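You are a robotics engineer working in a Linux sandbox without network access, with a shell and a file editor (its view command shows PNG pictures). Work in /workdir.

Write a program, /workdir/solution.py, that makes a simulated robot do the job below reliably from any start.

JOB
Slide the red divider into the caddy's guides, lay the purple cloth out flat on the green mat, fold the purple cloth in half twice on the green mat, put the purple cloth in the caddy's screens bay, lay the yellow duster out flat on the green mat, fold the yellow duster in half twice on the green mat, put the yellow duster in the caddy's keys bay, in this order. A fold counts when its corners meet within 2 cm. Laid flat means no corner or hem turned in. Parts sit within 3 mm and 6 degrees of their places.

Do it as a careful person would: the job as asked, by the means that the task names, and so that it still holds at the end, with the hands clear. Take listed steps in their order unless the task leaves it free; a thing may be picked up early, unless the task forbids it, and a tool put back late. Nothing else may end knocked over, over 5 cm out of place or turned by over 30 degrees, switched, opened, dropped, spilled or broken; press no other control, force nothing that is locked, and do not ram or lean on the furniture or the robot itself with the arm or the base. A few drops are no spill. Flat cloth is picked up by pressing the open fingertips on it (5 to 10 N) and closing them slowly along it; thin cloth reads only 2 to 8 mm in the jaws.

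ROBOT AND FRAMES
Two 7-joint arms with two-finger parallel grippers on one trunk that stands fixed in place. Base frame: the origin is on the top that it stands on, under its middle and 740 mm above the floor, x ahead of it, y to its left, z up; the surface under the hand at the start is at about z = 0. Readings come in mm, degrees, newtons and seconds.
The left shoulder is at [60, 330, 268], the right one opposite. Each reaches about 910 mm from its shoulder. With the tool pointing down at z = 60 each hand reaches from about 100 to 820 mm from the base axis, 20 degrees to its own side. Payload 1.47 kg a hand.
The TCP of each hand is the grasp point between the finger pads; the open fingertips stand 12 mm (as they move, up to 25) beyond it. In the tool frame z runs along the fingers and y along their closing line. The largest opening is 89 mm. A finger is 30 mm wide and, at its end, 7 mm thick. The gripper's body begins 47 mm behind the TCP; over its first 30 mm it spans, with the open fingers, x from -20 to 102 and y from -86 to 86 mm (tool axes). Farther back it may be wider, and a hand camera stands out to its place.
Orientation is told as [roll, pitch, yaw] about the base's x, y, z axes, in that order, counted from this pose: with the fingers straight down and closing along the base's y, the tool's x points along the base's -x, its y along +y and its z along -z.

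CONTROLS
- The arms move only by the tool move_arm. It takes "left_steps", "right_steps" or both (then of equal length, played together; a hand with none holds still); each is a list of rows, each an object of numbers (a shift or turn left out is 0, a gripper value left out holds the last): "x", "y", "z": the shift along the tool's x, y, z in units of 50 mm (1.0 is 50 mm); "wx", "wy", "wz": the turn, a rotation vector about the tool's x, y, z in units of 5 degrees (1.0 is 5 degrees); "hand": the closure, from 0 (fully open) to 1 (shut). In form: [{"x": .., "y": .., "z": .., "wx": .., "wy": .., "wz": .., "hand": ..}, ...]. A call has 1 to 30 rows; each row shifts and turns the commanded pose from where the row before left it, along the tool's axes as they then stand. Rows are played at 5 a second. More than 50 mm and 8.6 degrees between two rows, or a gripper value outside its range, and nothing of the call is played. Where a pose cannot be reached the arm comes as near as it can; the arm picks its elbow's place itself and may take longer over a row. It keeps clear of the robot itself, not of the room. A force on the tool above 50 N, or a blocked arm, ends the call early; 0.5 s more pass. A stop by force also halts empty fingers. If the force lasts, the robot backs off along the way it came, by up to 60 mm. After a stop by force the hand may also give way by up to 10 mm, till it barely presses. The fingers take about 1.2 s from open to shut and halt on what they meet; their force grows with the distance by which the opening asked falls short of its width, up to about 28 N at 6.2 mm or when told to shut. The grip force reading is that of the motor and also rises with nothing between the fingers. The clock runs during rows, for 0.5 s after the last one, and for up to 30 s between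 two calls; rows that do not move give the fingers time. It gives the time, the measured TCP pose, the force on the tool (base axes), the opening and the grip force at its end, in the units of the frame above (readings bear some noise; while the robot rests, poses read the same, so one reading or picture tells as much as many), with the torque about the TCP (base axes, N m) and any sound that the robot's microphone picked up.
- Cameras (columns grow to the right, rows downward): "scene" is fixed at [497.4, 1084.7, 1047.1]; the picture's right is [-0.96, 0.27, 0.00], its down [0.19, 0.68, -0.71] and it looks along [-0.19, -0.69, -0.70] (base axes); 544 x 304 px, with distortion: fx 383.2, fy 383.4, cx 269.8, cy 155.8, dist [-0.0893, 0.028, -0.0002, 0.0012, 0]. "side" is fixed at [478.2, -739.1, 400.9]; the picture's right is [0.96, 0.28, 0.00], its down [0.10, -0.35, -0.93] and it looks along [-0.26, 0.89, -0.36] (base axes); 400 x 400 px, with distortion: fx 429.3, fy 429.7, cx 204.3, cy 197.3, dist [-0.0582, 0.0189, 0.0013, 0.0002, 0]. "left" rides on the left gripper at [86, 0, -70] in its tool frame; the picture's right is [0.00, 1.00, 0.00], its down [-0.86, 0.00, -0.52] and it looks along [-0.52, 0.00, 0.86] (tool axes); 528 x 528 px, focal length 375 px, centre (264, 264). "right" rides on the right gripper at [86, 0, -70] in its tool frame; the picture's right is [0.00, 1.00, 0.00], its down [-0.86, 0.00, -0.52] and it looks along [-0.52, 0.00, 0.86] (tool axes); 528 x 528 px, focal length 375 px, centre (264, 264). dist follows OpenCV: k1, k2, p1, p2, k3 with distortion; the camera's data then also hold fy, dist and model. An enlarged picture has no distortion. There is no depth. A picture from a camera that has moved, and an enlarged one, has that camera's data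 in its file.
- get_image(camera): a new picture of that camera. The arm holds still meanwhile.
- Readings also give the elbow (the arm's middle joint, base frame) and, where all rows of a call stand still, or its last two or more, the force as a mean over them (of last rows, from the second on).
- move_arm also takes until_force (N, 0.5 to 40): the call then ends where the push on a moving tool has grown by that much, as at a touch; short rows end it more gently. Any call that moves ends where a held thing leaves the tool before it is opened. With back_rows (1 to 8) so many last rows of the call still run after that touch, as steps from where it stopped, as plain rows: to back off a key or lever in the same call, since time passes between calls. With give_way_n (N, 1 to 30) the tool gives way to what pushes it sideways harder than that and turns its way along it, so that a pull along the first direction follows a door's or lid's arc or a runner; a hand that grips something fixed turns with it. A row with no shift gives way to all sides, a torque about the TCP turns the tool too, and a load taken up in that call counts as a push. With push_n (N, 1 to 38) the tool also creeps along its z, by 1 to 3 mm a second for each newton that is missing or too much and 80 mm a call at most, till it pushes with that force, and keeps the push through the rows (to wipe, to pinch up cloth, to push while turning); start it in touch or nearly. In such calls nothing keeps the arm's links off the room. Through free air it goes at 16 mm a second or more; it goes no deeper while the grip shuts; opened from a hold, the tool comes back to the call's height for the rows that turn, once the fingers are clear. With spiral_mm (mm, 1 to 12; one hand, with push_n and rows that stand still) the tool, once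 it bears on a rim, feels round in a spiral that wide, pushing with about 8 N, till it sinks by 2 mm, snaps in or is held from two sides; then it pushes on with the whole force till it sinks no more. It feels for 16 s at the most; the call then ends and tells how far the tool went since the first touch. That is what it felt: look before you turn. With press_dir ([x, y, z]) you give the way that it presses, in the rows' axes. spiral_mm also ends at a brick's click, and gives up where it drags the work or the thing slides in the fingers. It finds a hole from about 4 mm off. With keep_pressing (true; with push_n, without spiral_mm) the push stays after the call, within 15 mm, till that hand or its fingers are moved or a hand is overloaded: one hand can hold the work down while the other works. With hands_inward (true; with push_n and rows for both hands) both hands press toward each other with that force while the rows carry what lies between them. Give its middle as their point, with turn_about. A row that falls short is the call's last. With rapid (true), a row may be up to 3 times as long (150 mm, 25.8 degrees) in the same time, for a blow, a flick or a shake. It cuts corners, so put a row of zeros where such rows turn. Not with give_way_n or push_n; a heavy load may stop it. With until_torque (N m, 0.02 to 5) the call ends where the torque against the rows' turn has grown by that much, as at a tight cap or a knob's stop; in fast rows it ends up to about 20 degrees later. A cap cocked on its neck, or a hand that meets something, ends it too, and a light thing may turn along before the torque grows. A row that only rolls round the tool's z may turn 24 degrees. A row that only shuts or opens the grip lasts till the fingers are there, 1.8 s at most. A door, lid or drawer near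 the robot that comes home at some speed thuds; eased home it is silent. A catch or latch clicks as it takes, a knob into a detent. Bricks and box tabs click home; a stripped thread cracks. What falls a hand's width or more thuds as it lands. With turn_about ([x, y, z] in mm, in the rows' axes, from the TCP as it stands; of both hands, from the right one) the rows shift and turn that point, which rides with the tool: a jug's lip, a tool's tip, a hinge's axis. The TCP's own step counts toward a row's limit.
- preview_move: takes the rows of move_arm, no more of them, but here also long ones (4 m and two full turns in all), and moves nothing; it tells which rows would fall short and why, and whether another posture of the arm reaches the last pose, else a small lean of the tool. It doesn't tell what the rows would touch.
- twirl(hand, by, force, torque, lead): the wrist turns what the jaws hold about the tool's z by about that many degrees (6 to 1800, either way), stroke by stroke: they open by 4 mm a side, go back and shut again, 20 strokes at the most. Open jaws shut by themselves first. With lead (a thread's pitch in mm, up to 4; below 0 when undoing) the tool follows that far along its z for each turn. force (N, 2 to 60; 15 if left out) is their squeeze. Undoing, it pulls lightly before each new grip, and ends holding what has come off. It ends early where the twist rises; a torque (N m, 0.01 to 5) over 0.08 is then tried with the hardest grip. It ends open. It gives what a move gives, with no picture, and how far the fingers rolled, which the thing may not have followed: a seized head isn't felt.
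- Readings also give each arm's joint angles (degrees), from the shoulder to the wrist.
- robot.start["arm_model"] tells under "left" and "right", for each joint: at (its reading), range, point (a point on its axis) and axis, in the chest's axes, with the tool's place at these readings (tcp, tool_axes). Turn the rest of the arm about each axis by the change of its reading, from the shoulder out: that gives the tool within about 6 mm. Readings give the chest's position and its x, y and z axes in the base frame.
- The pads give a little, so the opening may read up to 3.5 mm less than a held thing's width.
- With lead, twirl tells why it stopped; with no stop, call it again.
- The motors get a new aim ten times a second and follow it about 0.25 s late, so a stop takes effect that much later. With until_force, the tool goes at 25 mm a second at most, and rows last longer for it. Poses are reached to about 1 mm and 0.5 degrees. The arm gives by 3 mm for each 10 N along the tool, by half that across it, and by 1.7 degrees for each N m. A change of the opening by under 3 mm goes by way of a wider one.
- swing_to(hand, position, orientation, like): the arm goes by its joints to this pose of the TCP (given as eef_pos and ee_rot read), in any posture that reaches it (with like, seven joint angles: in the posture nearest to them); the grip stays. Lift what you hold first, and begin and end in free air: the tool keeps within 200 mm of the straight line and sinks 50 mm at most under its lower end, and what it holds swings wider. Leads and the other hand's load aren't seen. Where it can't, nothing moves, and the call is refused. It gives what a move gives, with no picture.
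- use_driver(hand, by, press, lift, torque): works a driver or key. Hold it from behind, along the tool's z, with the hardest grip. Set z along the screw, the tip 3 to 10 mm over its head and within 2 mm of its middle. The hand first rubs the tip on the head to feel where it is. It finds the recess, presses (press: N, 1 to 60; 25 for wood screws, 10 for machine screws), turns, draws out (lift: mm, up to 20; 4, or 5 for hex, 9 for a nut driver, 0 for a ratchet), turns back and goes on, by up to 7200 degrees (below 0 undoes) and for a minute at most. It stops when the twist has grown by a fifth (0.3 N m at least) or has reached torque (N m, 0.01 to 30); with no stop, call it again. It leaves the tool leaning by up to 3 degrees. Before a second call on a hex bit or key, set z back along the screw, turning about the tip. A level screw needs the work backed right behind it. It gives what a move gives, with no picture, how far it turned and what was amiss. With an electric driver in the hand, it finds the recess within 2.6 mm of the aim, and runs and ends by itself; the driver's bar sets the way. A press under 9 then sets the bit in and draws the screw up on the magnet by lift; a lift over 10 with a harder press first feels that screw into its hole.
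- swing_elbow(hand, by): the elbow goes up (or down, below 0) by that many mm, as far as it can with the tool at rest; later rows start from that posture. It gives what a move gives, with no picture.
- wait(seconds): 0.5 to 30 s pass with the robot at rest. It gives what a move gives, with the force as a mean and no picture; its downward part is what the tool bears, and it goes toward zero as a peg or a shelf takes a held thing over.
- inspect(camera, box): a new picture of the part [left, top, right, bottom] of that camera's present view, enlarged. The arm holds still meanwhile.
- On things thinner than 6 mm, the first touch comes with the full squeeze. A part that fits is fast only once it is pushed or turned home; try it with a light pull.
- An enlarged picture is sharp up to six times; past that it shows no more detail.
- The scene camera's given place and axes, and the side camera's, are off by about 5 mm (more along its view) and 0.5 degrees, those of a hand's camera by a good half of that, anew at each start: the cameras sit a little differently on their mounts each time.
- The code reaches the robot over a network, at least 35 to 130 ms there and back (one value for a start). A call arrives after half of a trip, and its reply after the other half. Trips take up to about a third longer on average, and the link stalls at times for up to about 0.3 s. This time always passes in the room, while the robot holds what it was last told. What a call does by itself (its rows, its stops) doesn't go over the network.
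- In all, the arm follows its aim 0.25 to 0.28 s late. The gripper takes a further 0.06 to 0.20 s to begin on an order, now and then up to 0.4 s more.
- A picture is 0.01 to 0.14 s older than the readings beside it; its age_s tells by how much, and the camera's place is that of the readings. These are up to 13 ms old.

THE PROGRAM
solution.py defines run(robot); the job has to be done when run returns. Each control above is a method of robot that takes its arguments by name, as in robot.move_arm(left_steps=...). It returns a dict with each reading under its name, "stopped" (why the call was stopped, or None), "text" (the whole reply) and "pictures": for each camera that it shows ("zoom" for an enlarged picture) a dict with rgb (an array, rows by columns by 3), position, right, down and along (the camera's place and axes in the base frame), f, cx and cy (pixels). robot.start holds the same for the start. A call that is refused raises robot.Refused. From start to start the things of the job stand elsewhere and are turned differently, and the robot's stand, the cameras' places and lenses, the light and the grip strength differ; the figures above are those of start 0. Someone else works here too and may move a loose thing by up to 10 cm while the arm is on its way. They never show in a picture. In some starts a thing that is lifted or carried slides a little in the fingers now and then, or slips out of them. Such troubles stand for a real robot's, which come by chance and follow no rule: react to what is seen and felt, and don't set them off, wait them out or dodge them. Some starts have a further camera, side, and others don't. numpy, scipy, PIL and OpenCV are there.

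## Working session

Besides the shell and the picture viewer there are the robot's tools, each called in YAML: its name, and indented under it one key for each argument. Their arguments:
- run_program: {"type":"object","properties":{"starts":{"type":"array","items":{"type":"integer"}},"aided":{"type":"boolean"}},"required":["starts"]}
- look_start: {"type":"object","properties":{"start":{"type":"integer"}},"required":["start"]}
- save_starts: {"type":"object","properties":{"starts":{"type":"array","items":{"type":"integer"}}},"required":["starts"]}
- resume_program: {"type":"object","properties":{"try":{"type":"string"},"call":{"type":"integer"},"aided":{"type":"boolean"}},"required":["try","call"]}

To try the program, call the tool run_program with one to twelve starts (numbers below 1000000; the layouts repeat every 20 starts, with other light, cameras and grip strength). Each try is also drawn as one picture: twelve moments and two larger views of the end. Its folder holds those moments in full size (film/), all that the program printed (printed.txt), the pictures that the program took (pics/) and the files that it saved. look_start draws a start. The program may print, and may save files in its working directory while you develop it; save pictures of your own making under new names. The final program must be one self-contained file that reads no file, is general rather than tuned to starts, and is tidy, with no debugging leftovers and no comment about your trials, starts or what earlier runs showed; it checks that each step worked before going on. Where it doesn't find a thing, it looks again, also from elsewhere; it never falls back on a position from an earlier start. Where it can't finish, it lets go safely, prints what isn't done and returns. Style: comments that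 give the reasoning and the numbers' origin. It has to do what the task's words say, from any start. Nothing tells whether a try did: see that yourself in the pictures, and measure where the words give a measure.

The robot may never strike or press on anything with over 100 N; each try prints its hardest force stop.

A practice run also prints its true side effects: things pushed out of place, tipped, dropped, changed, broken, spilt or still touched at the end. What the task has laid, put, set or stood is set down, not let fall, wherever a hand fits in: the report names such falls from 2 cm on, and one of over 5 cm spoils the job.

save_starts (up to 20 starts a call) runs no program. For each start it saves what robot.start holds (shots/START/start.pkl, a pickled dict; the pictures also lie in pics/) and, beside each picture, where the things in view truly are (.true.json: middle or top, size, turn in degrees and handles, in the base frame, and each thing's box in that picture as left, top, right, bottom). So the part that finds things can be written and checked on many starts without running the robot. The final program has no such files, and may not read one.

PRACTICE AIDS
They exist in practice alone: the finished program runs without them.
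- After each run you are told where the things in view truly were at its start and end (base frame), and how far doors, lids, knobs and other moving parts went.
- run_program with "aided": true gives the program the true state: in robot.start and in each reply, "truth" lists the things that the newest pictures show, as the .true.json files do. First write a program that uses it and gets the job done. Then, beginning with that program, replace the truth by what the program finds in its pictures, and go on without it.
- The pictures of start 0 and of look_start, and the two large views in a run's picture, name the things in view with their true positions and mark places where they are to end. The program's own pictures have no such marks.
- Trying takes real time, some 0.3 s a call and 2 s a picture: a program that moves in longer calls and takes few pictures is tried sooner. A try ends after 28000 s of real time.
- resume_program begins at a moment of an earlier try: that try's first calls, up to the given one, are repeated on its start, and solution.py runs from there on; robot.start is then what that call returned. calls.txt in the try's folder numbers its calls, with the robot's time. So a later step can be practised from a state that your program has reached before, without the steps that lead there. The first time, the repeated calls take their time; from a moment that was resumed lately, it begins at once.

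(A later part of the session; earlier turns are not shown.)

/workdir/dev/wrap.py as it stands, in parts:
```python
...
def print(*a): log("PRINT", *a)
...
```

```bash
cd /workdir && cat src/p4*.py src/p5*.py
```

```text
# ------------------------------------------------------------ seeing a cloth

# A place on a cloth's outline, the way into the cloth, and how much the outline turns there.
Tip = namedtuple("Tip", "place inward turn", defaults=(90.0,))


class Shape:
    """A cloth as seen from above."""

    def __init__(self, picture, pixels, z):
        self.picture, self.z = picture, z
        self.whole = picture.margin(pixels).min() > 2
        points = picture.on_level(pixels, z)
        if cv2.contourArea(points.astype(np.float32), True) < 0:
            points = points[::-1]
        points = gaussian_filter1d(points, 1.0, axis=0, mode="wrap")
        points = np.vstack([points, points[:1]])
        way = np.r_[0, np.cumsum(np.linalg.norm(np.diff(points, axis=0), axis=1))]
        # Anticlockwise, a point for each mm.
        self.outline = np.stack([np.interp(np.arange(way[-1]), way, c) for c in points.T], 1)
        self.middle = self.outline.mean(0)
        self.cover = area(self.outline) / CLOTH_SIDE ** 2
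        self.corners = self.fit_corners()

    def fit_corners(self):
        """Where the lines through the middle parts of the four sides meet, anticlockwise."""
        corners = Rect.around(self.outline).corners
        for _ in range(2):
            normals, offsets = [], []
            for a, b in zip(corners, np.roll(corners, -1, 0)):
                along, depth = ((self.outline - a) @ v / length(b - a) ** 2 for v in (b - a, perp(b - a)))
                side = self.outline[(np.abs(along - 0.5) < 0.36) & (depth < 0.2)]
                if len(side) < 20:
                    return corners
                line = cv2.fitLine(side.astype(np.float32), cv2.DIST_L1, 0, 0.01, 0.01)[:, 0]
                normals.append(perp(line[:2]))
                offsets.append(normals[-1] @ line[2:])
            if max(abs(normals[i - 1] @ normals[i]) for i in range(4)) > 0.4:
                return corners
            corners = np.array([np.linalg.solve([normals[i - 1], normals[i]], [offsets[i - 1], offsets[i]])
                                for i in range(4)], float)
        return corners

    def sides(self):
        """The lengths of the sides; side i runs from corner i to the next."""
        return np.linalg.norm(np.roll(self.corners, -1, 0) - self.corners, axis=1)

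    def missing(self):
        """How far the cloth stays short of each corner."""
        return cKDTree(self.outline).query(self.corners)[0]

    def crooked(self):
        """How far each hem strays from its line."""
        lines = np.linspace(self.corners, np.roll(self.corners, -1, 0), 41)[5:-5]
        return cKDTree(self.outline).query(lines)[0].max(0)

    def corner_tip(self, i):
        """The cloth's outermost point toward corner i."""
        corner = self.corners[i % 4]
        inward = unit(unit(self.corners[(i + 1) % 4] - corner) + unit(self.corners[(i - 1) % 4] - corner))
        offsets = self.outline - corner
        return Tip(corner + inward * (offsets @ inward + 0.3 * np.abs(offsets @ perp(inward))).min(), inward)

    def side_tip(self, i, share=0.5):
        """The point at that share of side i."""
        a, b = self.corners[i % 4], self.corners[(i + 1) % 4]
        return Tip(a + (b - a) * share, unit(perp(b - a)), 0.0)

    def side_toward(self, direction):
        return int(np.argmax((self.corners + np.roll(self.corners, -1, 0)) @ direction))

    def tips(self):
        """The points at which the outline turns by over 35 degrees."""
        points = self.outline

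        def turn(reach):
            a, b = points - np.roll(points, reach, 0), np.roll(points, -reach, 0) - points
            return np.degrees(np.arctan2(a[:, 0] * b[:, 1] - a[:, 1] * b[:, 0], (a * b).sum(1)))

        turns = (turn(8) + turn(20)) / 2
        peaks = np.flatnonzero((turns == maximum_filter1d(turns, 31, mode="wrap")) & (turns > 35))
        before, after = np.roll(points, 30, 0), np.roll(points, -30, 0)
        return [Tip(points[i], unit(perp(unit(points[i] - before[i]) + unit(after[i] - points[i]))), turns[i])
                for i in peaks]


# ------------------------------------------------------------- the workplace

class Bench:
    """What all steps share: the arms, the cameras and where the mat and caddy are."""

    def __init__(self, robot):
        self.arms = Arms(robot)
        self.eyes = Eyes(robot, self.arms)
        self.mat = self.caddy = None

    def park(self, *hands):
        """Take hands up and to their own sides, out of the other's way and view."""
        paths = {}
        for hand in hands:
            now = self.arms.place(hand)
            spot = at(SHOULDER[hand] + (290, 190), 260)
            if length(now - spot) > 15:
                paths[hand] = [Way(z=max(now[2], 130)), Way(spot, easy_yaw(hand, spot), UPRIGHT)]
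        if paths:
            self.arms.go(paths)

    def scan(self, first, gap=WIDE_OPEN, hands=HANDS):
        """Pictures of the table: of one spot first, then of all of it, from two directions."""
        spots = [np.array([x, y], float) for x in (300, 460) for y in (-330, -90, 190, 480)]
        for turn in (0, 70):
            for spot in [first] + sorted(spots, key=lambda s: length(s - first)):
                hand = self.hand_for(spot)
                if hand in hands:
                    self.park(OTHER[hand])
                    yield self.eyes.look(hand, at(spot, 430), easy_yaw(hand, spot) + turn, gap=gap)

    @staticmethod
    def hand_for(spot):
        return "left" if spot[1] > 90 else "right"

    def glimpse(self, colour, least, otherwise):
        """Where the pictures of the start show a colour, as a first spot to look at."""
        for camera in ("left", "right", "scene", "side"):
            if camera in self.arms.robot.start["pictures"]:
                picture = Picture(self.arms.robot.start["pictures"][camera])
                for pixels in picture.blobs(colour, 15, least)[:1]:
                    return picture.on_level(pixels, 15).mean(0)
        return np.array(otherwise, float)

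    def find_mat(self):
        for picture in self.scan(self.glimpse("green", 60000, (350, 100))):
            for pixels in picture.blobs("green", MAT_TOP, 50000)[:1]:
                spot, seen = Rect.around(picture.on_level(pixels, MAT_TOP)).middle, []
                for hand in HANDS:
                    self.park(OTHER[hand])
                    seen.append(self.eyes.calibrate(hand, spot))
                if all(seen):
                    self.mat = Rect(seen[0].middle, nearest(seen[0].angle, 0, 90), seen[0].size)
                    return
        raise Unfinished("the green mat is not to be seen")

    def find_caddy(self, spot):
        """Find the caddy by its labels, then exactly by its guides.  The right hand keeps its grip."""
        for picture in self.scan(spot, None, ["right"]):
            rough = caddy_by_labels(picture)
            if rough is None:
                continue
            self.eyes.go_to("right", at(rough.middle, 260), nearest(rough.angle, -150, 180), gap=None)
            ends = []
            for outward in (rough.angle + 90, rough.angle - 90):
                near = rough.middle + toward(outward) * GUIDE_SPAN / 2
                ends.append(guide_near(self.eyes.snap("right", at(near, GUIDE_TOP), 70), near, outward))
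            if all(end is not None for end in ends) and abs(length(ends[0] - ends[1]) - GUIDE_SPAN) < 3:
                self.caddy = Rect(np.mean(ends, 0), heading(ends[0] - ends[1]) - 90, CADDY_SIZE)
                log("CADDY", self.caddy)  # DEV
                return
        raise Unfinished("the caddy and its guides are not to be seen")


# ---------------------------------------------------------------- the divider

class Divider:
    """Takes the divider by its tab and slides it into the guides."""

    HAND = "right"
    GRIP = 57.0  # TCP over the lower edge: the pads then cover the whole tab

    def __init__(self, bench):
        self.bench, self.arms, self.eyes = bench, bench.arms, bench.eyes

    def find(self, spot):
        """The divider's pose, from three views."""
        for picture in self.bench.scan(spot):
            for pixels in picture.blobs("red", 30, 600)[:1]:
                rough = Rect.around(picture.on_level(pixels, 30))
                self.bench.park(OTHER[self.HAND])
                yaw = nearest(rough.angle, easy_yaw(self.HAND, rough.middle), 180)
                views = [picture] + [self.eyes.look(self.HAND, at(rough.middle + rough.axes[1] * aside, 270), yaw)
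                                     for aside in (-70, 70)]
                pose = fit_divider(views, [(at(rough.middle, 5), turned([0, 0, rough.angle]))])
                tlog("red divider")  # DEV
                if pose:
                    return pose
        raise Unfinished("the red divider is not to be seen")

    def seated(self, place, axes):
        caddy = self.bench.caddy
        return (length(place[:2] - caddy.middle) < 3 and abs(place[2] - CADDY_FLOOR) < 4
                and abs(axes[:2, 0] @ caddy.axes[1]) > np.cos(np.radians(3)))

    def held(self):
        return 8 < self.arms.gap(self.HAND) < 15

    def pick(self, place, axes):
        hand, arms = self.HAND, self.arms
        yaw = nearest(heading(axes[:, 0]), easy_yaw(hand, place), 180)
        grip = place + axes[:, 2] * self.GRIP
        arms.go({hand: Way(grip + (0, 0, 60), yaw, UPRIGHT, 40)}, rest=2)
        # It may have been moved while the hand was on its way.
        picture = self.eyes.snap(hand)
        blobs = picture.blobs("red", 30, 300)
        if not blobs or np.percentile(np.abs(off_divider(picture, blobs[0], place, axes)), 95) > 3:
            return False
        if arms.go({hand: Way(grip)}, step=10, until_force=6):
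            arms.go({hand: Way(gap=0)}, rest=1)
            if self.held():
                arms.go({hand: Way(z=CADDY_RIM + self.GRIP + 22)}, step=12)
        if not self.held():
            arms.go({hand: [Way(gap=40), Way(z=150)]})
        return self.held()

    def insert(self):
        """Lower it into the guides by feel.  They leave 1 mm of play, so if it meets
        a rib or the rim it is tried again a little to one side or another."""
        hand, arms, bench = self.HAND, self.arms, self.bench
        high = CADDY_RIM + self.GRIP + 22  # clear even if it has slid down the pads
        for _ in range(3):
            yaw = nearest(bench.caddy.angle + 90, easy_yaw(hand, bench.caddy.middle), 180)
            arms.go({hand: Way(at(bench.caddy.middle, high), yaw, UPRIGHT)}, step=20, rest=2)
            seen = caddy_by_labels(self.eyes.snap(hand))
            tlog("red divider")  # DEV
            if not self.held() or seen and length(seen.corners - bench.caddy.corners) < 12:
                break
            bench.find_caddy(bench.caddy.middle)
        for offset in sorted(itertools.product(range(-3, 4), range(-2, 3)), key=lambda o: o[0] ** 2 + 1.5 * o[1] ** 2):
            if not self.held():
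                break
            arms.go({hand: Way(bench.caddy.middle + 1.1 * np.array(offset[::-1]) @ bench.caddy.axes, yaw, UPRIGHT)}, rest=1)
            arms.go({hand: Way(z=CADDY_FLOOR + self.GRIP - 4)}, step=4, until_force=4)
            height = arms.place(hand)[2] - self.GRIP
            if height < GUIDE_TOP - 10:
                # Both ends are in; let the guides lead it the rest of the way.
                arms.go({hand: Way(z=CADDY_FLOOR + self.GRIP - 4)}, step=2, until_force=6)
                break
            arms.go({hand: Way(z=height + self.GRIP + 5)})
        else:
            raise Unfinished("the divider does not enter the guides")
        arms.go({hand: [Way(gap=40), Way(z=150)]})

    def fit(self):
        spot = self.bench.glimpse("red", 600, self.bench.mat.middle - (0, 250))
        self.bench.find_caddy(spot - (0, 100))
        for _ in range(6):
            place, axes = self.find(spot)
            if self.seated(place, axes):
                return
            spot = place[:2]
            if self.pick(place, axes):
                self.insert()
                spot = self.arms.place(self.HAND)[:2]
        raise Unfinished("the divider does not sit in the guides")
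```

```bash
cd /workdir && cat src/p6*.py; cat dev/wrap.py dev/d3.py dev/build.sh dev/off.py dev/stages.py
```

```text
# ------------------------------------------------------------------- a cloth

OPT = dict(lean=33.0, slide=0.5, reach=34.0, hem=0, rank=0, fold_reach=30.0, fold_slide=0.5, thick_slide=0.0)  # DEV


def fingertips(xy, z, yaw, lean=UPRIGHT, gap=None):
    """The waypoint that puts the fingertips, not the TCP, at a place."""
    return Way(at(xy, z) - tool_axes(yaw, lean)[:, 2] * FINGERTIP, yaw, lean, gap)


class Cloth:
    """Spreads, folds and stows one cloth."""

    # Laying hanging cloth down: (distance before the end, height) as shares of its
    # length.  The hands run ahead of the slack, so the cloth is always drawn straight.
    LAYING = ((1.12, 1.04), (0.92, 0.84), (0.68, 0.65), (0.4, 0.39), (0.16, 0.13), (0.0, 0.0))

    def __init__(self, bench, colour, name):
        self.bench, self.arms, self.eyes = bench, bench.arms, bench.eyes
        self.colour, self.name = colour, name
        self.ahead, self.left = bench.mat.axes
        # As far from the left arm's foot as the mat allows, so that each hand reaches its corners.
        self.home = bench.mat.middle + 24 * self.ahead - 14 * self.left

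    # Seeing

    def shape_in(self, picture, layers=1):
        z = MAT_TOP + 1 + CLOTH_LAYER * layers
        blobs = picture.blobs(self.colour, z, 4000)
        return Shape(picture, blobs[0], z) if blobs else None

    def find(self, spot, layers=1):
        """The cloth's shape from straight above, wherever it lies."""
        def from_above(spot):
            hand = self.bench.hand_for(spot)
            self.bench.park(OTHER[hand])
            self.eyes.go_to(hand, at(spot, 430), nearest(self.bench.mat.angle, easy_yaw(hand, spot), 90))
            return self.shape_in(self.eyes.snap(hand, at(spot, 0), 440), layers)

        def sightings():
            yield spot
            for picture in self.bench.scan(spot):
                shape = self.shape_in(picture)
                if shape:
                    yield shape.middle

        for place in sightings():
            for _ in range(3):
                shape = from_above(place)
                if shape is None:
                    break
                if shape.whole and length(shape.middle - place) < 60:
                    tlog(self.colour)  # DEV
                    log("SHAPE cover", shape.cover, "corners", shape.corners.round().astype(int).tolist(), "sides", shape.sides(), "missing", shape.missing(), "crooked", shape.crooked())  # DEV
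                    return shape
                place = shape.middle
        raise Unfinished(f"the {self.name} is not to be seen")

    # Taking hold and letting go

    def floor(self, place):
        return MAT_TOP if self.bench.mat.outside(place) < 15 else 0.0

    def holds(self, *hands):
        """One layer reads 1.3 mm or more, empty jaws 0.5 mm or less."""
        return all(0.7 < self.arms.gap(hand) < 25 for hand in hands)

    def approach(self, hand, tip, yaw, reach):
        """The way down to a tip, one finger 8 mm beyond it and one that far into the cloth."""
        spot = tip.place + tip.inward * (reach - 8) / 2
        low = self.floor(spot) + FINGERTIP
        height = max(self.arms.place(hand)[2], low + 75)
        return [Way(z=height), Way(at(spot, min(height, low + 110)), yaw, UPRIGHT, reach + 8), Way(z=low + 16, rows=3)]

    def take(self, grips, reach=None, slide=None, layers=1):
        """Pinch up tips; grips maps a hand to (tip, yaw).  The inner finger presses on the
        cloth and draws it against the outer one, where it rises between the pads."""
        arms = self.arms
        reach = OPT["reach"] if reach is None else reach
        slide = OPT["slide"] if slide is None else slide
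        for deeper in (0, 10):
            gap = reach + deeper + 8
            if not arms.go({hand: self.approach(hand, *grip, reach + deeper) for hand, grip in grips.items()}):
                return False
            arms.go({hand: Way(z=arms.place(hand)[2] - 13 + CLOTH_LAYER * layers, rows=3) for hand in grips})
            arms.go({hand: [Way(rows=2)] + [Way(arms.place(hand)[:2] - tip.inward * slide * (gap - g) / 2, gap=g)
                                            for g in np.linspace(gap, 0, 8)[1:]]
                     for hand, (tip, _) in grips.items()}, push_n=7)
            arms.go({hand: Way(z=arms.place(hand)[2] + 4, gap=0) for hand in grips}, rest=1)
            log("TAKE", deeper, {h: arms.gap(h) for h in grips})  # DEV
            for h in grips: self.eyes.snap(h); tlog(self.colour)  # DEV
            grips = {hand: grip for hand, grip in grips.items() if not self.holds(hand)}
            if not grips:
                return True
        return False

    def let_go(self, *hands, gap=18):
        """Open a little and draw the fingers off along their own length."""
        arms = self.arms
        paths = {}
        for hand in hands:
            back = arms.place(hand) - 45 * tool_axes(arms.yaw(hand), arms.aim[hand][4:])[:, 2]
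            paths[hand] = [Way(gap=gap + min(arms.gap(hand), 10)), Way(back, rows=3), Way(z=max(back[2], 120))]
        arms.go(paths)

    # Spreading

    def drag_out(self, shape, skip=0):
        """Lift the cloth by one tip till it hangs free, and lay it across the mat.
        What trails last is then one of its own corners."""
        arms = self.arms
        hand = self.bench.hand_for(shape.middle)
        self.bench.park(OTHER[hand])
        tips = sorted(shape.tips(), key=lambda t: -t.turn - 0.3 * length(t.place - shape.middle))
        for tip in tips[skip % len(tips):] + tips:
            yaw = nearest(heading(tip.inward) + 90, easy_yaw(hand, tip.place), 180)
            if arms.can({hand: self.approach(hand, tip, yaw, 10)}):
                break
        log("DRAG", tip, yaw)  # DEV
        done = self.take({hand: (tip, yaw)}, 38)
        if done:
            way = -SIDE[hand] * self.left
            end = self.bench.mat.middle + 25 * self.ahead + 125 * way
            easy = easy_yaw(hand, self.home)
            yaw = np.clip(yaw + nearest(heading(-way) - heading(tip.inward), 0), easy - 120, easy + 120)
            arms.go({hand: [Way(at(shape.middle, 300)), Way(at(end - 320 * way, 400), yaw)]}, step=40)
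            done = self.holds(hand)
        if done:
            arms.go({hand: [fingertips(end - 300 * e * way, MAT_TOP + 8 + 300 * z, yaw) for e, z in self.LAYING]}, step=35)
            done = self.holds(hand)
        self.let_go(hand)
        return done

    def plan_pair(self, a, b, body):
        """Grips of both hands on two tips, with the yaws at which the pads lie along the
        line between them when it runs across the mat; None if they are out of reach."""
        plans = []
        for tips in ({"left": a, "right": b}, {"left": b, "right": a}):
            line = unit(tips["left"].place - tips["right"].place)
            swing = nearest(heading(line) - heading(self.left), 0)
            if not -100 < swing < 120:
                continue
            to_body = perp(line) * np.sign((body - a.place) @ perp(line))
            for flips in itertools.product((0, 180), repeat=2):
                cost, grips, hanging = abs(swing - 10), {}, {}
                for (hand, tip), flip in zip(tips.items(), flips):
                    yaw = nearest(heading(tip.inward) + 90 + flip, easy_yaw(hand, tip.place))
                    grips[hand] = tip, yaw
                    hanging[hand] = yaw + nearest(heading(to_body) - heading(tip.inward), 0) - swing
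                    end = self.home + CLOTH_SIDE / 2 * (self.ahead + SIDE[hand] * self.left)
                    # Best with the cameras turned away from each other and the wrists off their stops.
                    cost += 40 * SIDE[hand] * toward(yaw) @ line
                    for angle, place in ((yaw, tip.place), (hanging[hand] + 45 * SIDE[hand], end)):
                        cost += 6 * max(0, abs(angle - easy_yaw(hand, place)) - 155)
                plans.append((cost, grips, hanging))
        for cost, grips, hanging in sorted(plans, key=lambda plan: plan[0])[:5]:
            if self.arms.can({hand: self.approach(hand, *grip, 20) for hand, grip in grips.items()}):
                log("PLAN", cost, grips, hanging)  # DEV
                return grips, hanging
        return None

    def stretch_and_lay(self, grips, hanging):
        """Lift the cloth by two tips, pull it taut and lay it on the mat, away from the robot.
        Returns how far apart the hands came: a side's length or a diagonal's."""
        arms = self.arms
        if not self.take(grips):
            self.let_go(*HANDS)
            return 0.0
        places = [arms.place(hand)[:2] for hand in HANDS]
        middle, span = np.mean(places, 0), length(places[0] - places[1])
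        swing = nearest(heading(places[0] - places[1]) - heading(self.left), 0)
        over = self.bench.mat.middle
        arms.go({hand: [Way(at(middle + (over - middle) * f + SIDE[hand] * span / 2 * toward(heading(self.left) + swing * (1 - f)),
                               100 + 220 * min(1, 1.5 * f)), yaw + (hanging[hand] - yaw) * f)
                        for f in np.linspace(0, 1, 5)] for hand, (_, yaw) in grips.items()}, step=40, rest=1)
        if self.holds(*HANDS):
            arms.go({hand: Way(over + SIDE[hand] * 170 * self.left) for hand in HANDS}, step=3, until_force=3)
        span = length(arms.place("left") - arms.place("right")) - 3
        log("SPAN", span, arms.gap("left"), arms.gap("right"))  # DEV
        by_side = span < CLOTH_SIDE + 12
        drop = CLOTH_SIDE - 15 if by_side else 0.73 * CLOTH_SIDE
        end = self.home + (CLOTH_SIDE / 2 - 13) * self.ahead if by_side else over + 130 * self.ahead
        paths = {}
        for hand in HANDS:
            out = unit(self.ahead + SIDE[hand] * self.left)
            paths[hand] = [fingertips(end - drop * e * self.ahead + SIDE[hand] * span / 2 * self.left, MAT_TOP + 11 + drop * z,
                                      hanging[hand] + 45 * SIDE[hand] * f, out * OPT["lean"] * f * by_side)
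                           for e, z in self.LAYING for f in [max(0, 1 - e / 0.92)]]
        arms.go(paths, step=30)
        both = self.holds(*HANDS)
        self.let_go(*HANDS)
        return span * both

    def spread(self):
        spot = self.bench.glimpse(self.colour, 3000, self.home)
        last, drags = "heap", OPT["rank"]
        for _ in range(6):
            shape = self.find(spot)
            spot = self.home
            if shape.cover > 0.9 and shape.missing().max() < 14 and shape.crooked().max() < 8:
                log("FLAT")  # DEV
                return shape
            tips = shape.tips()
            pairs = sorted(itertools.combinations(tips, 2), key=lambda p: -length(p[0].place - p[1].place))
            if shape.cover > 0.8:
                missing = shape.missing()
                sides = [shape.side_toward(-self.ahead), shape.side_toward(self.ahead)]
                sides.sort(key=lambda i: max(14, missing[i], missing[(i + 1) % 4]))
                pairs = [(shape.corner_tip(i), shape.corner_tip(i + 1)) for i in sides]
            elif last in ("diagonal", "side"):
                def outermost(direction):
                    return max(tips, key=lambda t: t.place @ direction)
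                apex = outermost(-self.ahead)
                first = [(outermost(self.left - self.ahead), outermost(-self.left - self.ahead))] if last == "side" else []
                pairs = first + [(apex, outermost(self.left)), (apex, outermost(-self.left))] + pairs
            pairs = [(a, b) for a, b in pairs if length(a.place - b.place) > 150 and last != "heap"]
            plan = next(filter(None, (self.plan_pair(a, b, shape.middle) for a, b in pairs[:4])), None)
            if plan:
                span = self.stretch_and_lay(*plan)
                last = "diagonal" if span > CLOTH_SIDE + 12 else "side" if span else "drawn out"
            else:
                last = "drawn out" if self.drag_out(shape, drags) else "heap"
                drags += 1
                spot = shape.middle if last == "heap" else self.home + 40 * self.left
        raise Unfinished(f"the {self.name} does not lie flat")

    # Folding

    def corner_seen(self, hand, expected, outward):
        """Where a lying corner is now, seen from the hand that comes to it."""
        picture = self.eyes.snap(hand)
        tlog(self.colour)  # DEV
        blobs = picture.blobs(self.colour, MAT_TOP + 2, 200)
        points = picture.on_level(np.vstack(blobs), MAT_TOP + 2) if blobs else np.zeros((0, 2))
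        points = points[np.linalg.norm(points - expected, axis=1) < 45]
        return points[np.argmax(points @ outward)] if len(points) else expected

    def first_fold(self, shape):
        """Both hands carry the near corners over to the far ones."""
        arms = self.arms
        near = shape.side_toward(-self.ahead)
        grips, goals, ends = {}, {}, {}
        for hand, start, goal in (("left", near, near - 1), ("right", near + 1, near + 2)):
            tip, goals[hand] = shape.corner_tip(start), shape.corner_tip(goal)
            yaw = nearest(heading(tip.inward) + 90, -90, 180)
            ends[hand] = yaw + 90 * SIDE[hand]
            if OPT["hem"]:
                tip = shape.side_tip(near, 0.5 - SIDE[hand] * (0.5 - OPT["hem"] / CLOTH_SIDE))
                yaw = ends[hand] = nearest(heading(tip.inward) + 90, -90, 180)
            grips[hand] = tip, yaw
        if not self.take(grips, OPT["fold_reach"], OPT["fold_slide"]):
            self.let_go(*HANDS)
            return
        starts = {hand: arms.place(hand)[:2] for hand in HANDS}

        def arc(hand, corner, shares):
            out = -goals[hand].inward
            end = corner - out * 17
            if OPT["hem"]:
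                out = grips[hand][0].inward
                end = corner - out * 17 - SIDE[hand] * OPT["hem"] * perp(out)
            return [fingertips(starts[hand] + (end - starts[hand]) * f, MAT_TOP + np.interp(f, (0, 0.25, 0.5, 0.75, 1), (4, 62, 92, 62, 14)),
                               grips[hand][1] + (ends[hand] - grips[hand][1]) * f, out * OPT["lean"] * max(0, 2 * f - 1)) for f in shares]

        arms.go({hand: arc(hand, goals[hand].place - 10 * self.ahead, (0.25, 0.5, 0.75)) for hand in HANDS}, step=22, rest=1)
        seen = {hand: self.corner_seen(hand, goal.place, -goal.inward) for hand, goal in goals.items()}
        log("GOALS", {h: (goals[h].place, seen[h]) for h in HANDS})  # DEV
        arms.go({hand: arc(hand, seen[hand], (1,)) for hand in HANDS}, step=15)
        self.let_go(*HANDS)

    def second_fold(self, shape):
        """The left hand carries the right end of the strip over to the left end."""
        arms, hand = self.arms, "left"
        side = shape.side_toward(-self.left)
        tip, goal = shape.side_tip(side), shape.side_tip(side + 2)
        yaw = nearest(heading(tip.inward) + 90, easy_yaw(hand, shape.middle), 180)
        if self.take({hand: (tip, yaw)}, OPT["fold_reach"], OPT["thick_slide"], 2):
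            start, end = arms.place(hand)[:2], goal.place + goal.inward * 25
            arms.go({hand: [fingertips(start + (end - start) * f, MAT_TOP + z, yaw, -goal.inward * OPT["lean"] * max(0, 2 * f - 1))
                            for f, z in ((0.25, 60), (0.5, 88), (0.75, 62))]}, step=22, rest=1)
            self.eyes.snap(hand); tlog(self.colour)  # DEV
            arms.go({hand: fingertips(end, MAT_TOP + 18, yaw, -goal.inward * OPT["lean"])}, step=15)
        self.let_go(hand)

    # Stowing

    def stow(self, shape, bay):
        """Take the packet by its thick fold, where no layer can fall open, and lay it in the bay."""
        arms, hand = self.arms, "right"
        self.bench.park("left")
        tip = shape.side_tip(shape.side_toward(-self.left))
        yaw = nearest(heading(tip.inward) + 90, easy_yaw(hand, shape.middle), 180)
        if self.take({hand: (tip, yaw)}, 38, OPT["thick_slide"], 4):
            caddy = self.bench.caddy
            middle = caddy.middle + bay * CADDY_SIZE[0] / 4 * caddy.axes[0]
            way = toward(nearest(caddy.angle + 90, heading(-tip.inward), 180))
            start = arms.place(hand)[:2]
            arms.go({hand: [fingertips(start + tip.inward * 20, 70, yaw), fingertips(start + tip.inward * 20, 190, yaw)]}, step=25)
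            self.eyes.snap(hand); tlog(self.colour)  # DEV
            yaw += nearest(heading(way) - heading(-tip.inward), 0)
            arms.go({hand: fingertips(middle - way * 25, 190, yaw, way * 15)}, step=35, rest=2)
            self.eyes.snap(hand); tlog(self.colour)  # DEV
            for part in (((-25, 105, 15),), ((10, 75, 15), (32, 42, 10), (42, 14, 0))):
                arms.go({hand: [fingertips(middle + way * s, z, yaw, way * lean) for s, z, lean in part]}, step=15)
                self.eyes.snap(hand); tlog(self.colour)  # DEV
        self.let_go(hand, gap=12)



# ---- DEV wrapper
import time, pickle, builtins
np.set_printoptions(precision=1, suppress=True, linewidth=220)
_log = open("log.txt", "w"); _T0 = time.time(); _n = [0]; LAST = {}; CALLS = [0]
FIRST_PICS = {}
def log(*a):
    builtins.print(*[("%.1f" % x if isinstance(x, float) and abs(x) > 2 else "%.2f" % x if isinstance(x, float) else x) for x in a], file=_log); _log.flush()
def print(*a): log("PRINT", *a)
def log_move(A, steps, goals, options):
    r = A.reply
    log("  mv#%d" % CALLS[0], len(next(iter(steps.values()))), "t=%.1f T=%d" % (r["t"], time.time() - _T0), *["%s %s e%s F%s o%s" % (h[0], A.measured(h), A.measured(h)[:3] - goals[h][:3], np.array(r.get(h + "_mean force", r[h + "_contact_force"])), r[h + "_opening"]) for h in goals], options or "", ("STOP " + r["stopped"][:150]) if r["stopped"] else "", *[(k, v) for k, v in r.items() if "short" in k or "sound" in k or "heard" in k])
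def keep(hand, raw, eyes):
    pickle.dump(dict(hand=hand, raw=raw, mount=eyes.mount[hand], white=eyes.white[hand], truth=LAST.get("truth"), frame=eyes.arms.frame(hand)), open("k%03d.pkl" % CALLS[0], "wb"))
def truth(name):
    return LAST.get("all", {}).get(name)
def tlog(name):
    t = next((x for x in LAST.get("truth") or [] if x["name"].startswith(name)), None)
    if t and "own_corners" in t: log("   TRUTH k%03d" % CALLS[0], np.array(t["own_corners"]).astype(int).tolist(), "open", t["lies_open"], "top", t["top_z"])
    elif t: log("   TRUTH k%03d" % CALLS[0], t["centre"], t["yaw"], t.get("tilt"))
    return t
class Proxy:
    def __init__(self, robot):
        self._r = robot; self.start = dict(robot.start); self.Refused = robot.Refused; self._note(robot.start)
        self.start["pictures"] = dict(self.start["pictures"])
        self.resumed = robot.start.get("t", 1) > 0
        if "t" not in self.start: self.start = dict(robot.wait(seconds=0.5), pictures={})
        for h in HANDS:
            if h not in self.start["pictures"]: self.start["pictures"][h] = self.get_image(camera=h)["pictures"][h]
            FIRST_PICS[h] = self.start["pictures"][h]
    def _note(self, r):
        if r.get("truth") and r.get("pictures"):
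            LAST["truth"] = r["truth"]; LAST.setdefault("all", {}).update({x["name"]: x for x in r["truth"]})
    def __getattr__(self, name):
        def call(**kw):
            r = getattr(self._r, name)(**kw); CALLS[0] += 1; self._note(r); return r
        return call
LAYOUT = [[342.8, 519.5],[428.2, 476.9],[342.8, 509.7],[392.3, 506.8],[375.0, 519.6],[385.7, 511.6],[422.2, 481.9],[372.7, 483.8],[454.0, 471.3],[418.1, 439.2],[309.3, 476.6],[396.0, 482.5],[354.7, 452.3],[372.1, 516.8],[299.9, 387.1],[368.6, 491.9],[364.2, 527.2],[388.9, 509.4],[394.5, 505.0],[387.1, 510.8]]
def layout(robot):
    return int(np.argmin(np.linalg.norm(np.array(LAYOUT) - robot.start["left_eef_pos"][:2], axis=1)))
def run(robot):
    import traceback
    try: dev_run(Proxy(robot))
    except Exception: log("EXC", traceback.format_exc())
    log("END real", time.time() - _T0)
STARTS = [0,1,2,3,4,5,6,7,8,9,16,18]
def dev_run(robot):
    k = STARTS.index(layout(robot))
    B = Bench(robot); B.find_mat()
    Divider(B).fit(); log("DIVIDER DONE")
    colour, bay = (("purple", -1), ("yellow", 1))[k % 2]
    OPT.update(rank=k // 4, hem=(0, 30)[k // 2 % 2], thick_slide=(0, 0.5, -0.5)[k // 4], fold_slide=(0.5, 0, 0.5)[k // 4]); log(colour, OPT)
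    C = Cloth(B, colour, colour)
    s = C.spread()
    C.first_fold(s); log("FOLD1")
    s = C.find(C.home + [60, 0], 2)
    C.second_fold(s); log("FOLD2")
    s = C.find(C.home + [60, 60], 4)
    C.stow(s, bay); log("STOWED")
    C.find(B.caddy.middle + [90 * bay, 0], 4)
#!/bin/bash
cd /workdir; cat src/p*.py dev/wrap.py dev/$1.py > solution.py; python3 -c "import ast;ast.parse(open('solution.py').read())"; date
import glob, pickle, sys, os, numpy as np, cv2
np.set_printoptions(precision=1, suppress=True, linewidth=220)
sys.path.insert(0,'/workdir/dev')
from mont import mont
log=print
for f in sorted(glob.glob('/workdir/src/p*.py')): exec(compile(open(f).read(),f,'exec'))
def load(f):
    d=pickle.load(open(f,'rb')); p=Picture(d['raw'],d['mount'],d['white']); p.truth={t['name']:t for t in d['truth'] or []}; p.frame=d['frame']; p.hand=d['hand']; return p
exec(open('/workdir/dev/off.py').read())
import re
def ortho(p, c=(345,185), half=200, s=0.5, z=3):
    n=int(2*half*s); u=(np.arange(n)+.5)/s-half
    Y,X=np.meshgrid(c[1]-u,c[0]-u)
    uv=p.pixels(np.dstack([X,Y,np.full_like(X,z)])).astype(np.float32)-.5
    im=cv2.remap(np.ascontiguousarray(p.raw["rgb"][:,:,::-1]),uv[...,0],uv[...,1],cv2.INTER_LINEAR)
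    im=cv2.convertScaleAbs(im,alpha=min(1.8,235/np.percentile(im,99)))
    for t in p.truth.values():
        for i,k in enumerate(t.get("own_corners",[])):
            u,v=int((c[1]-k[1]+half)*s),int((c[0]-k[0]+half)*s)
            cv2.circle(im,(u,v),2,(0,0,255),-1); cv2.putText(im,"%d"%i+(":%d"%k[2] if s>0.7 else ""),(u+3,v),0,0.35,(255,255,255),1)
    return im
if __name__=="__main__":
    s=float(sys.argv[1]); cols=int(sys.argv[2]); ims=[];L=[]
    for d in sys.argv[3:]:
        d,_,sl=d.partition(':')
        txt=open(d+'/log.txt').read()
        ks=re.findall(r"SHAPE (k\d+)",txt) or re.findall(r"TRUTH (k\d+).*\nSHAPE",txt)
        if sl: ks=eval("ks[%s]"%sl)
        for k in ks:
            p=load(d+'/'+k+'.pkl'); c=p.place[:2] if abs(p.place[1]-185)>150 else (345,185)
            ims.append(ortho(p,c,s=s)); L.append(d.split('start')[1]+' '+k)
        while len(ims)%cols and not os.environ.get('PACK'): ims.append(ims[0]*0); L.append('')
    cv2.imwrite('/workdir/tmp/m.png',mont(ims,cols,None,L))
```

```bash
cd /workdir && ls runs | tail -30 && python3 dev/stages.py 0.45 10 runs/013_start* && python3 -c "
from PIL import Image; print(Image.open('/workdir/tmp/m.png').size)"
```

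```text
006_start6
006_start7
006_start8
006_start9
007_start13
008_start13
009_start12
010_start12
011_start1
011_start14
011_start15
011_start16
011_start17
011_start18
011_start19
011_start4
012_start16
013_start0
013_start1
013_start16
013_start18
013_start2
013_start3
013_start4
013_start5
013_start6
013_start7
013_start8
013_start9
014_start16
(1800, 1800)
```

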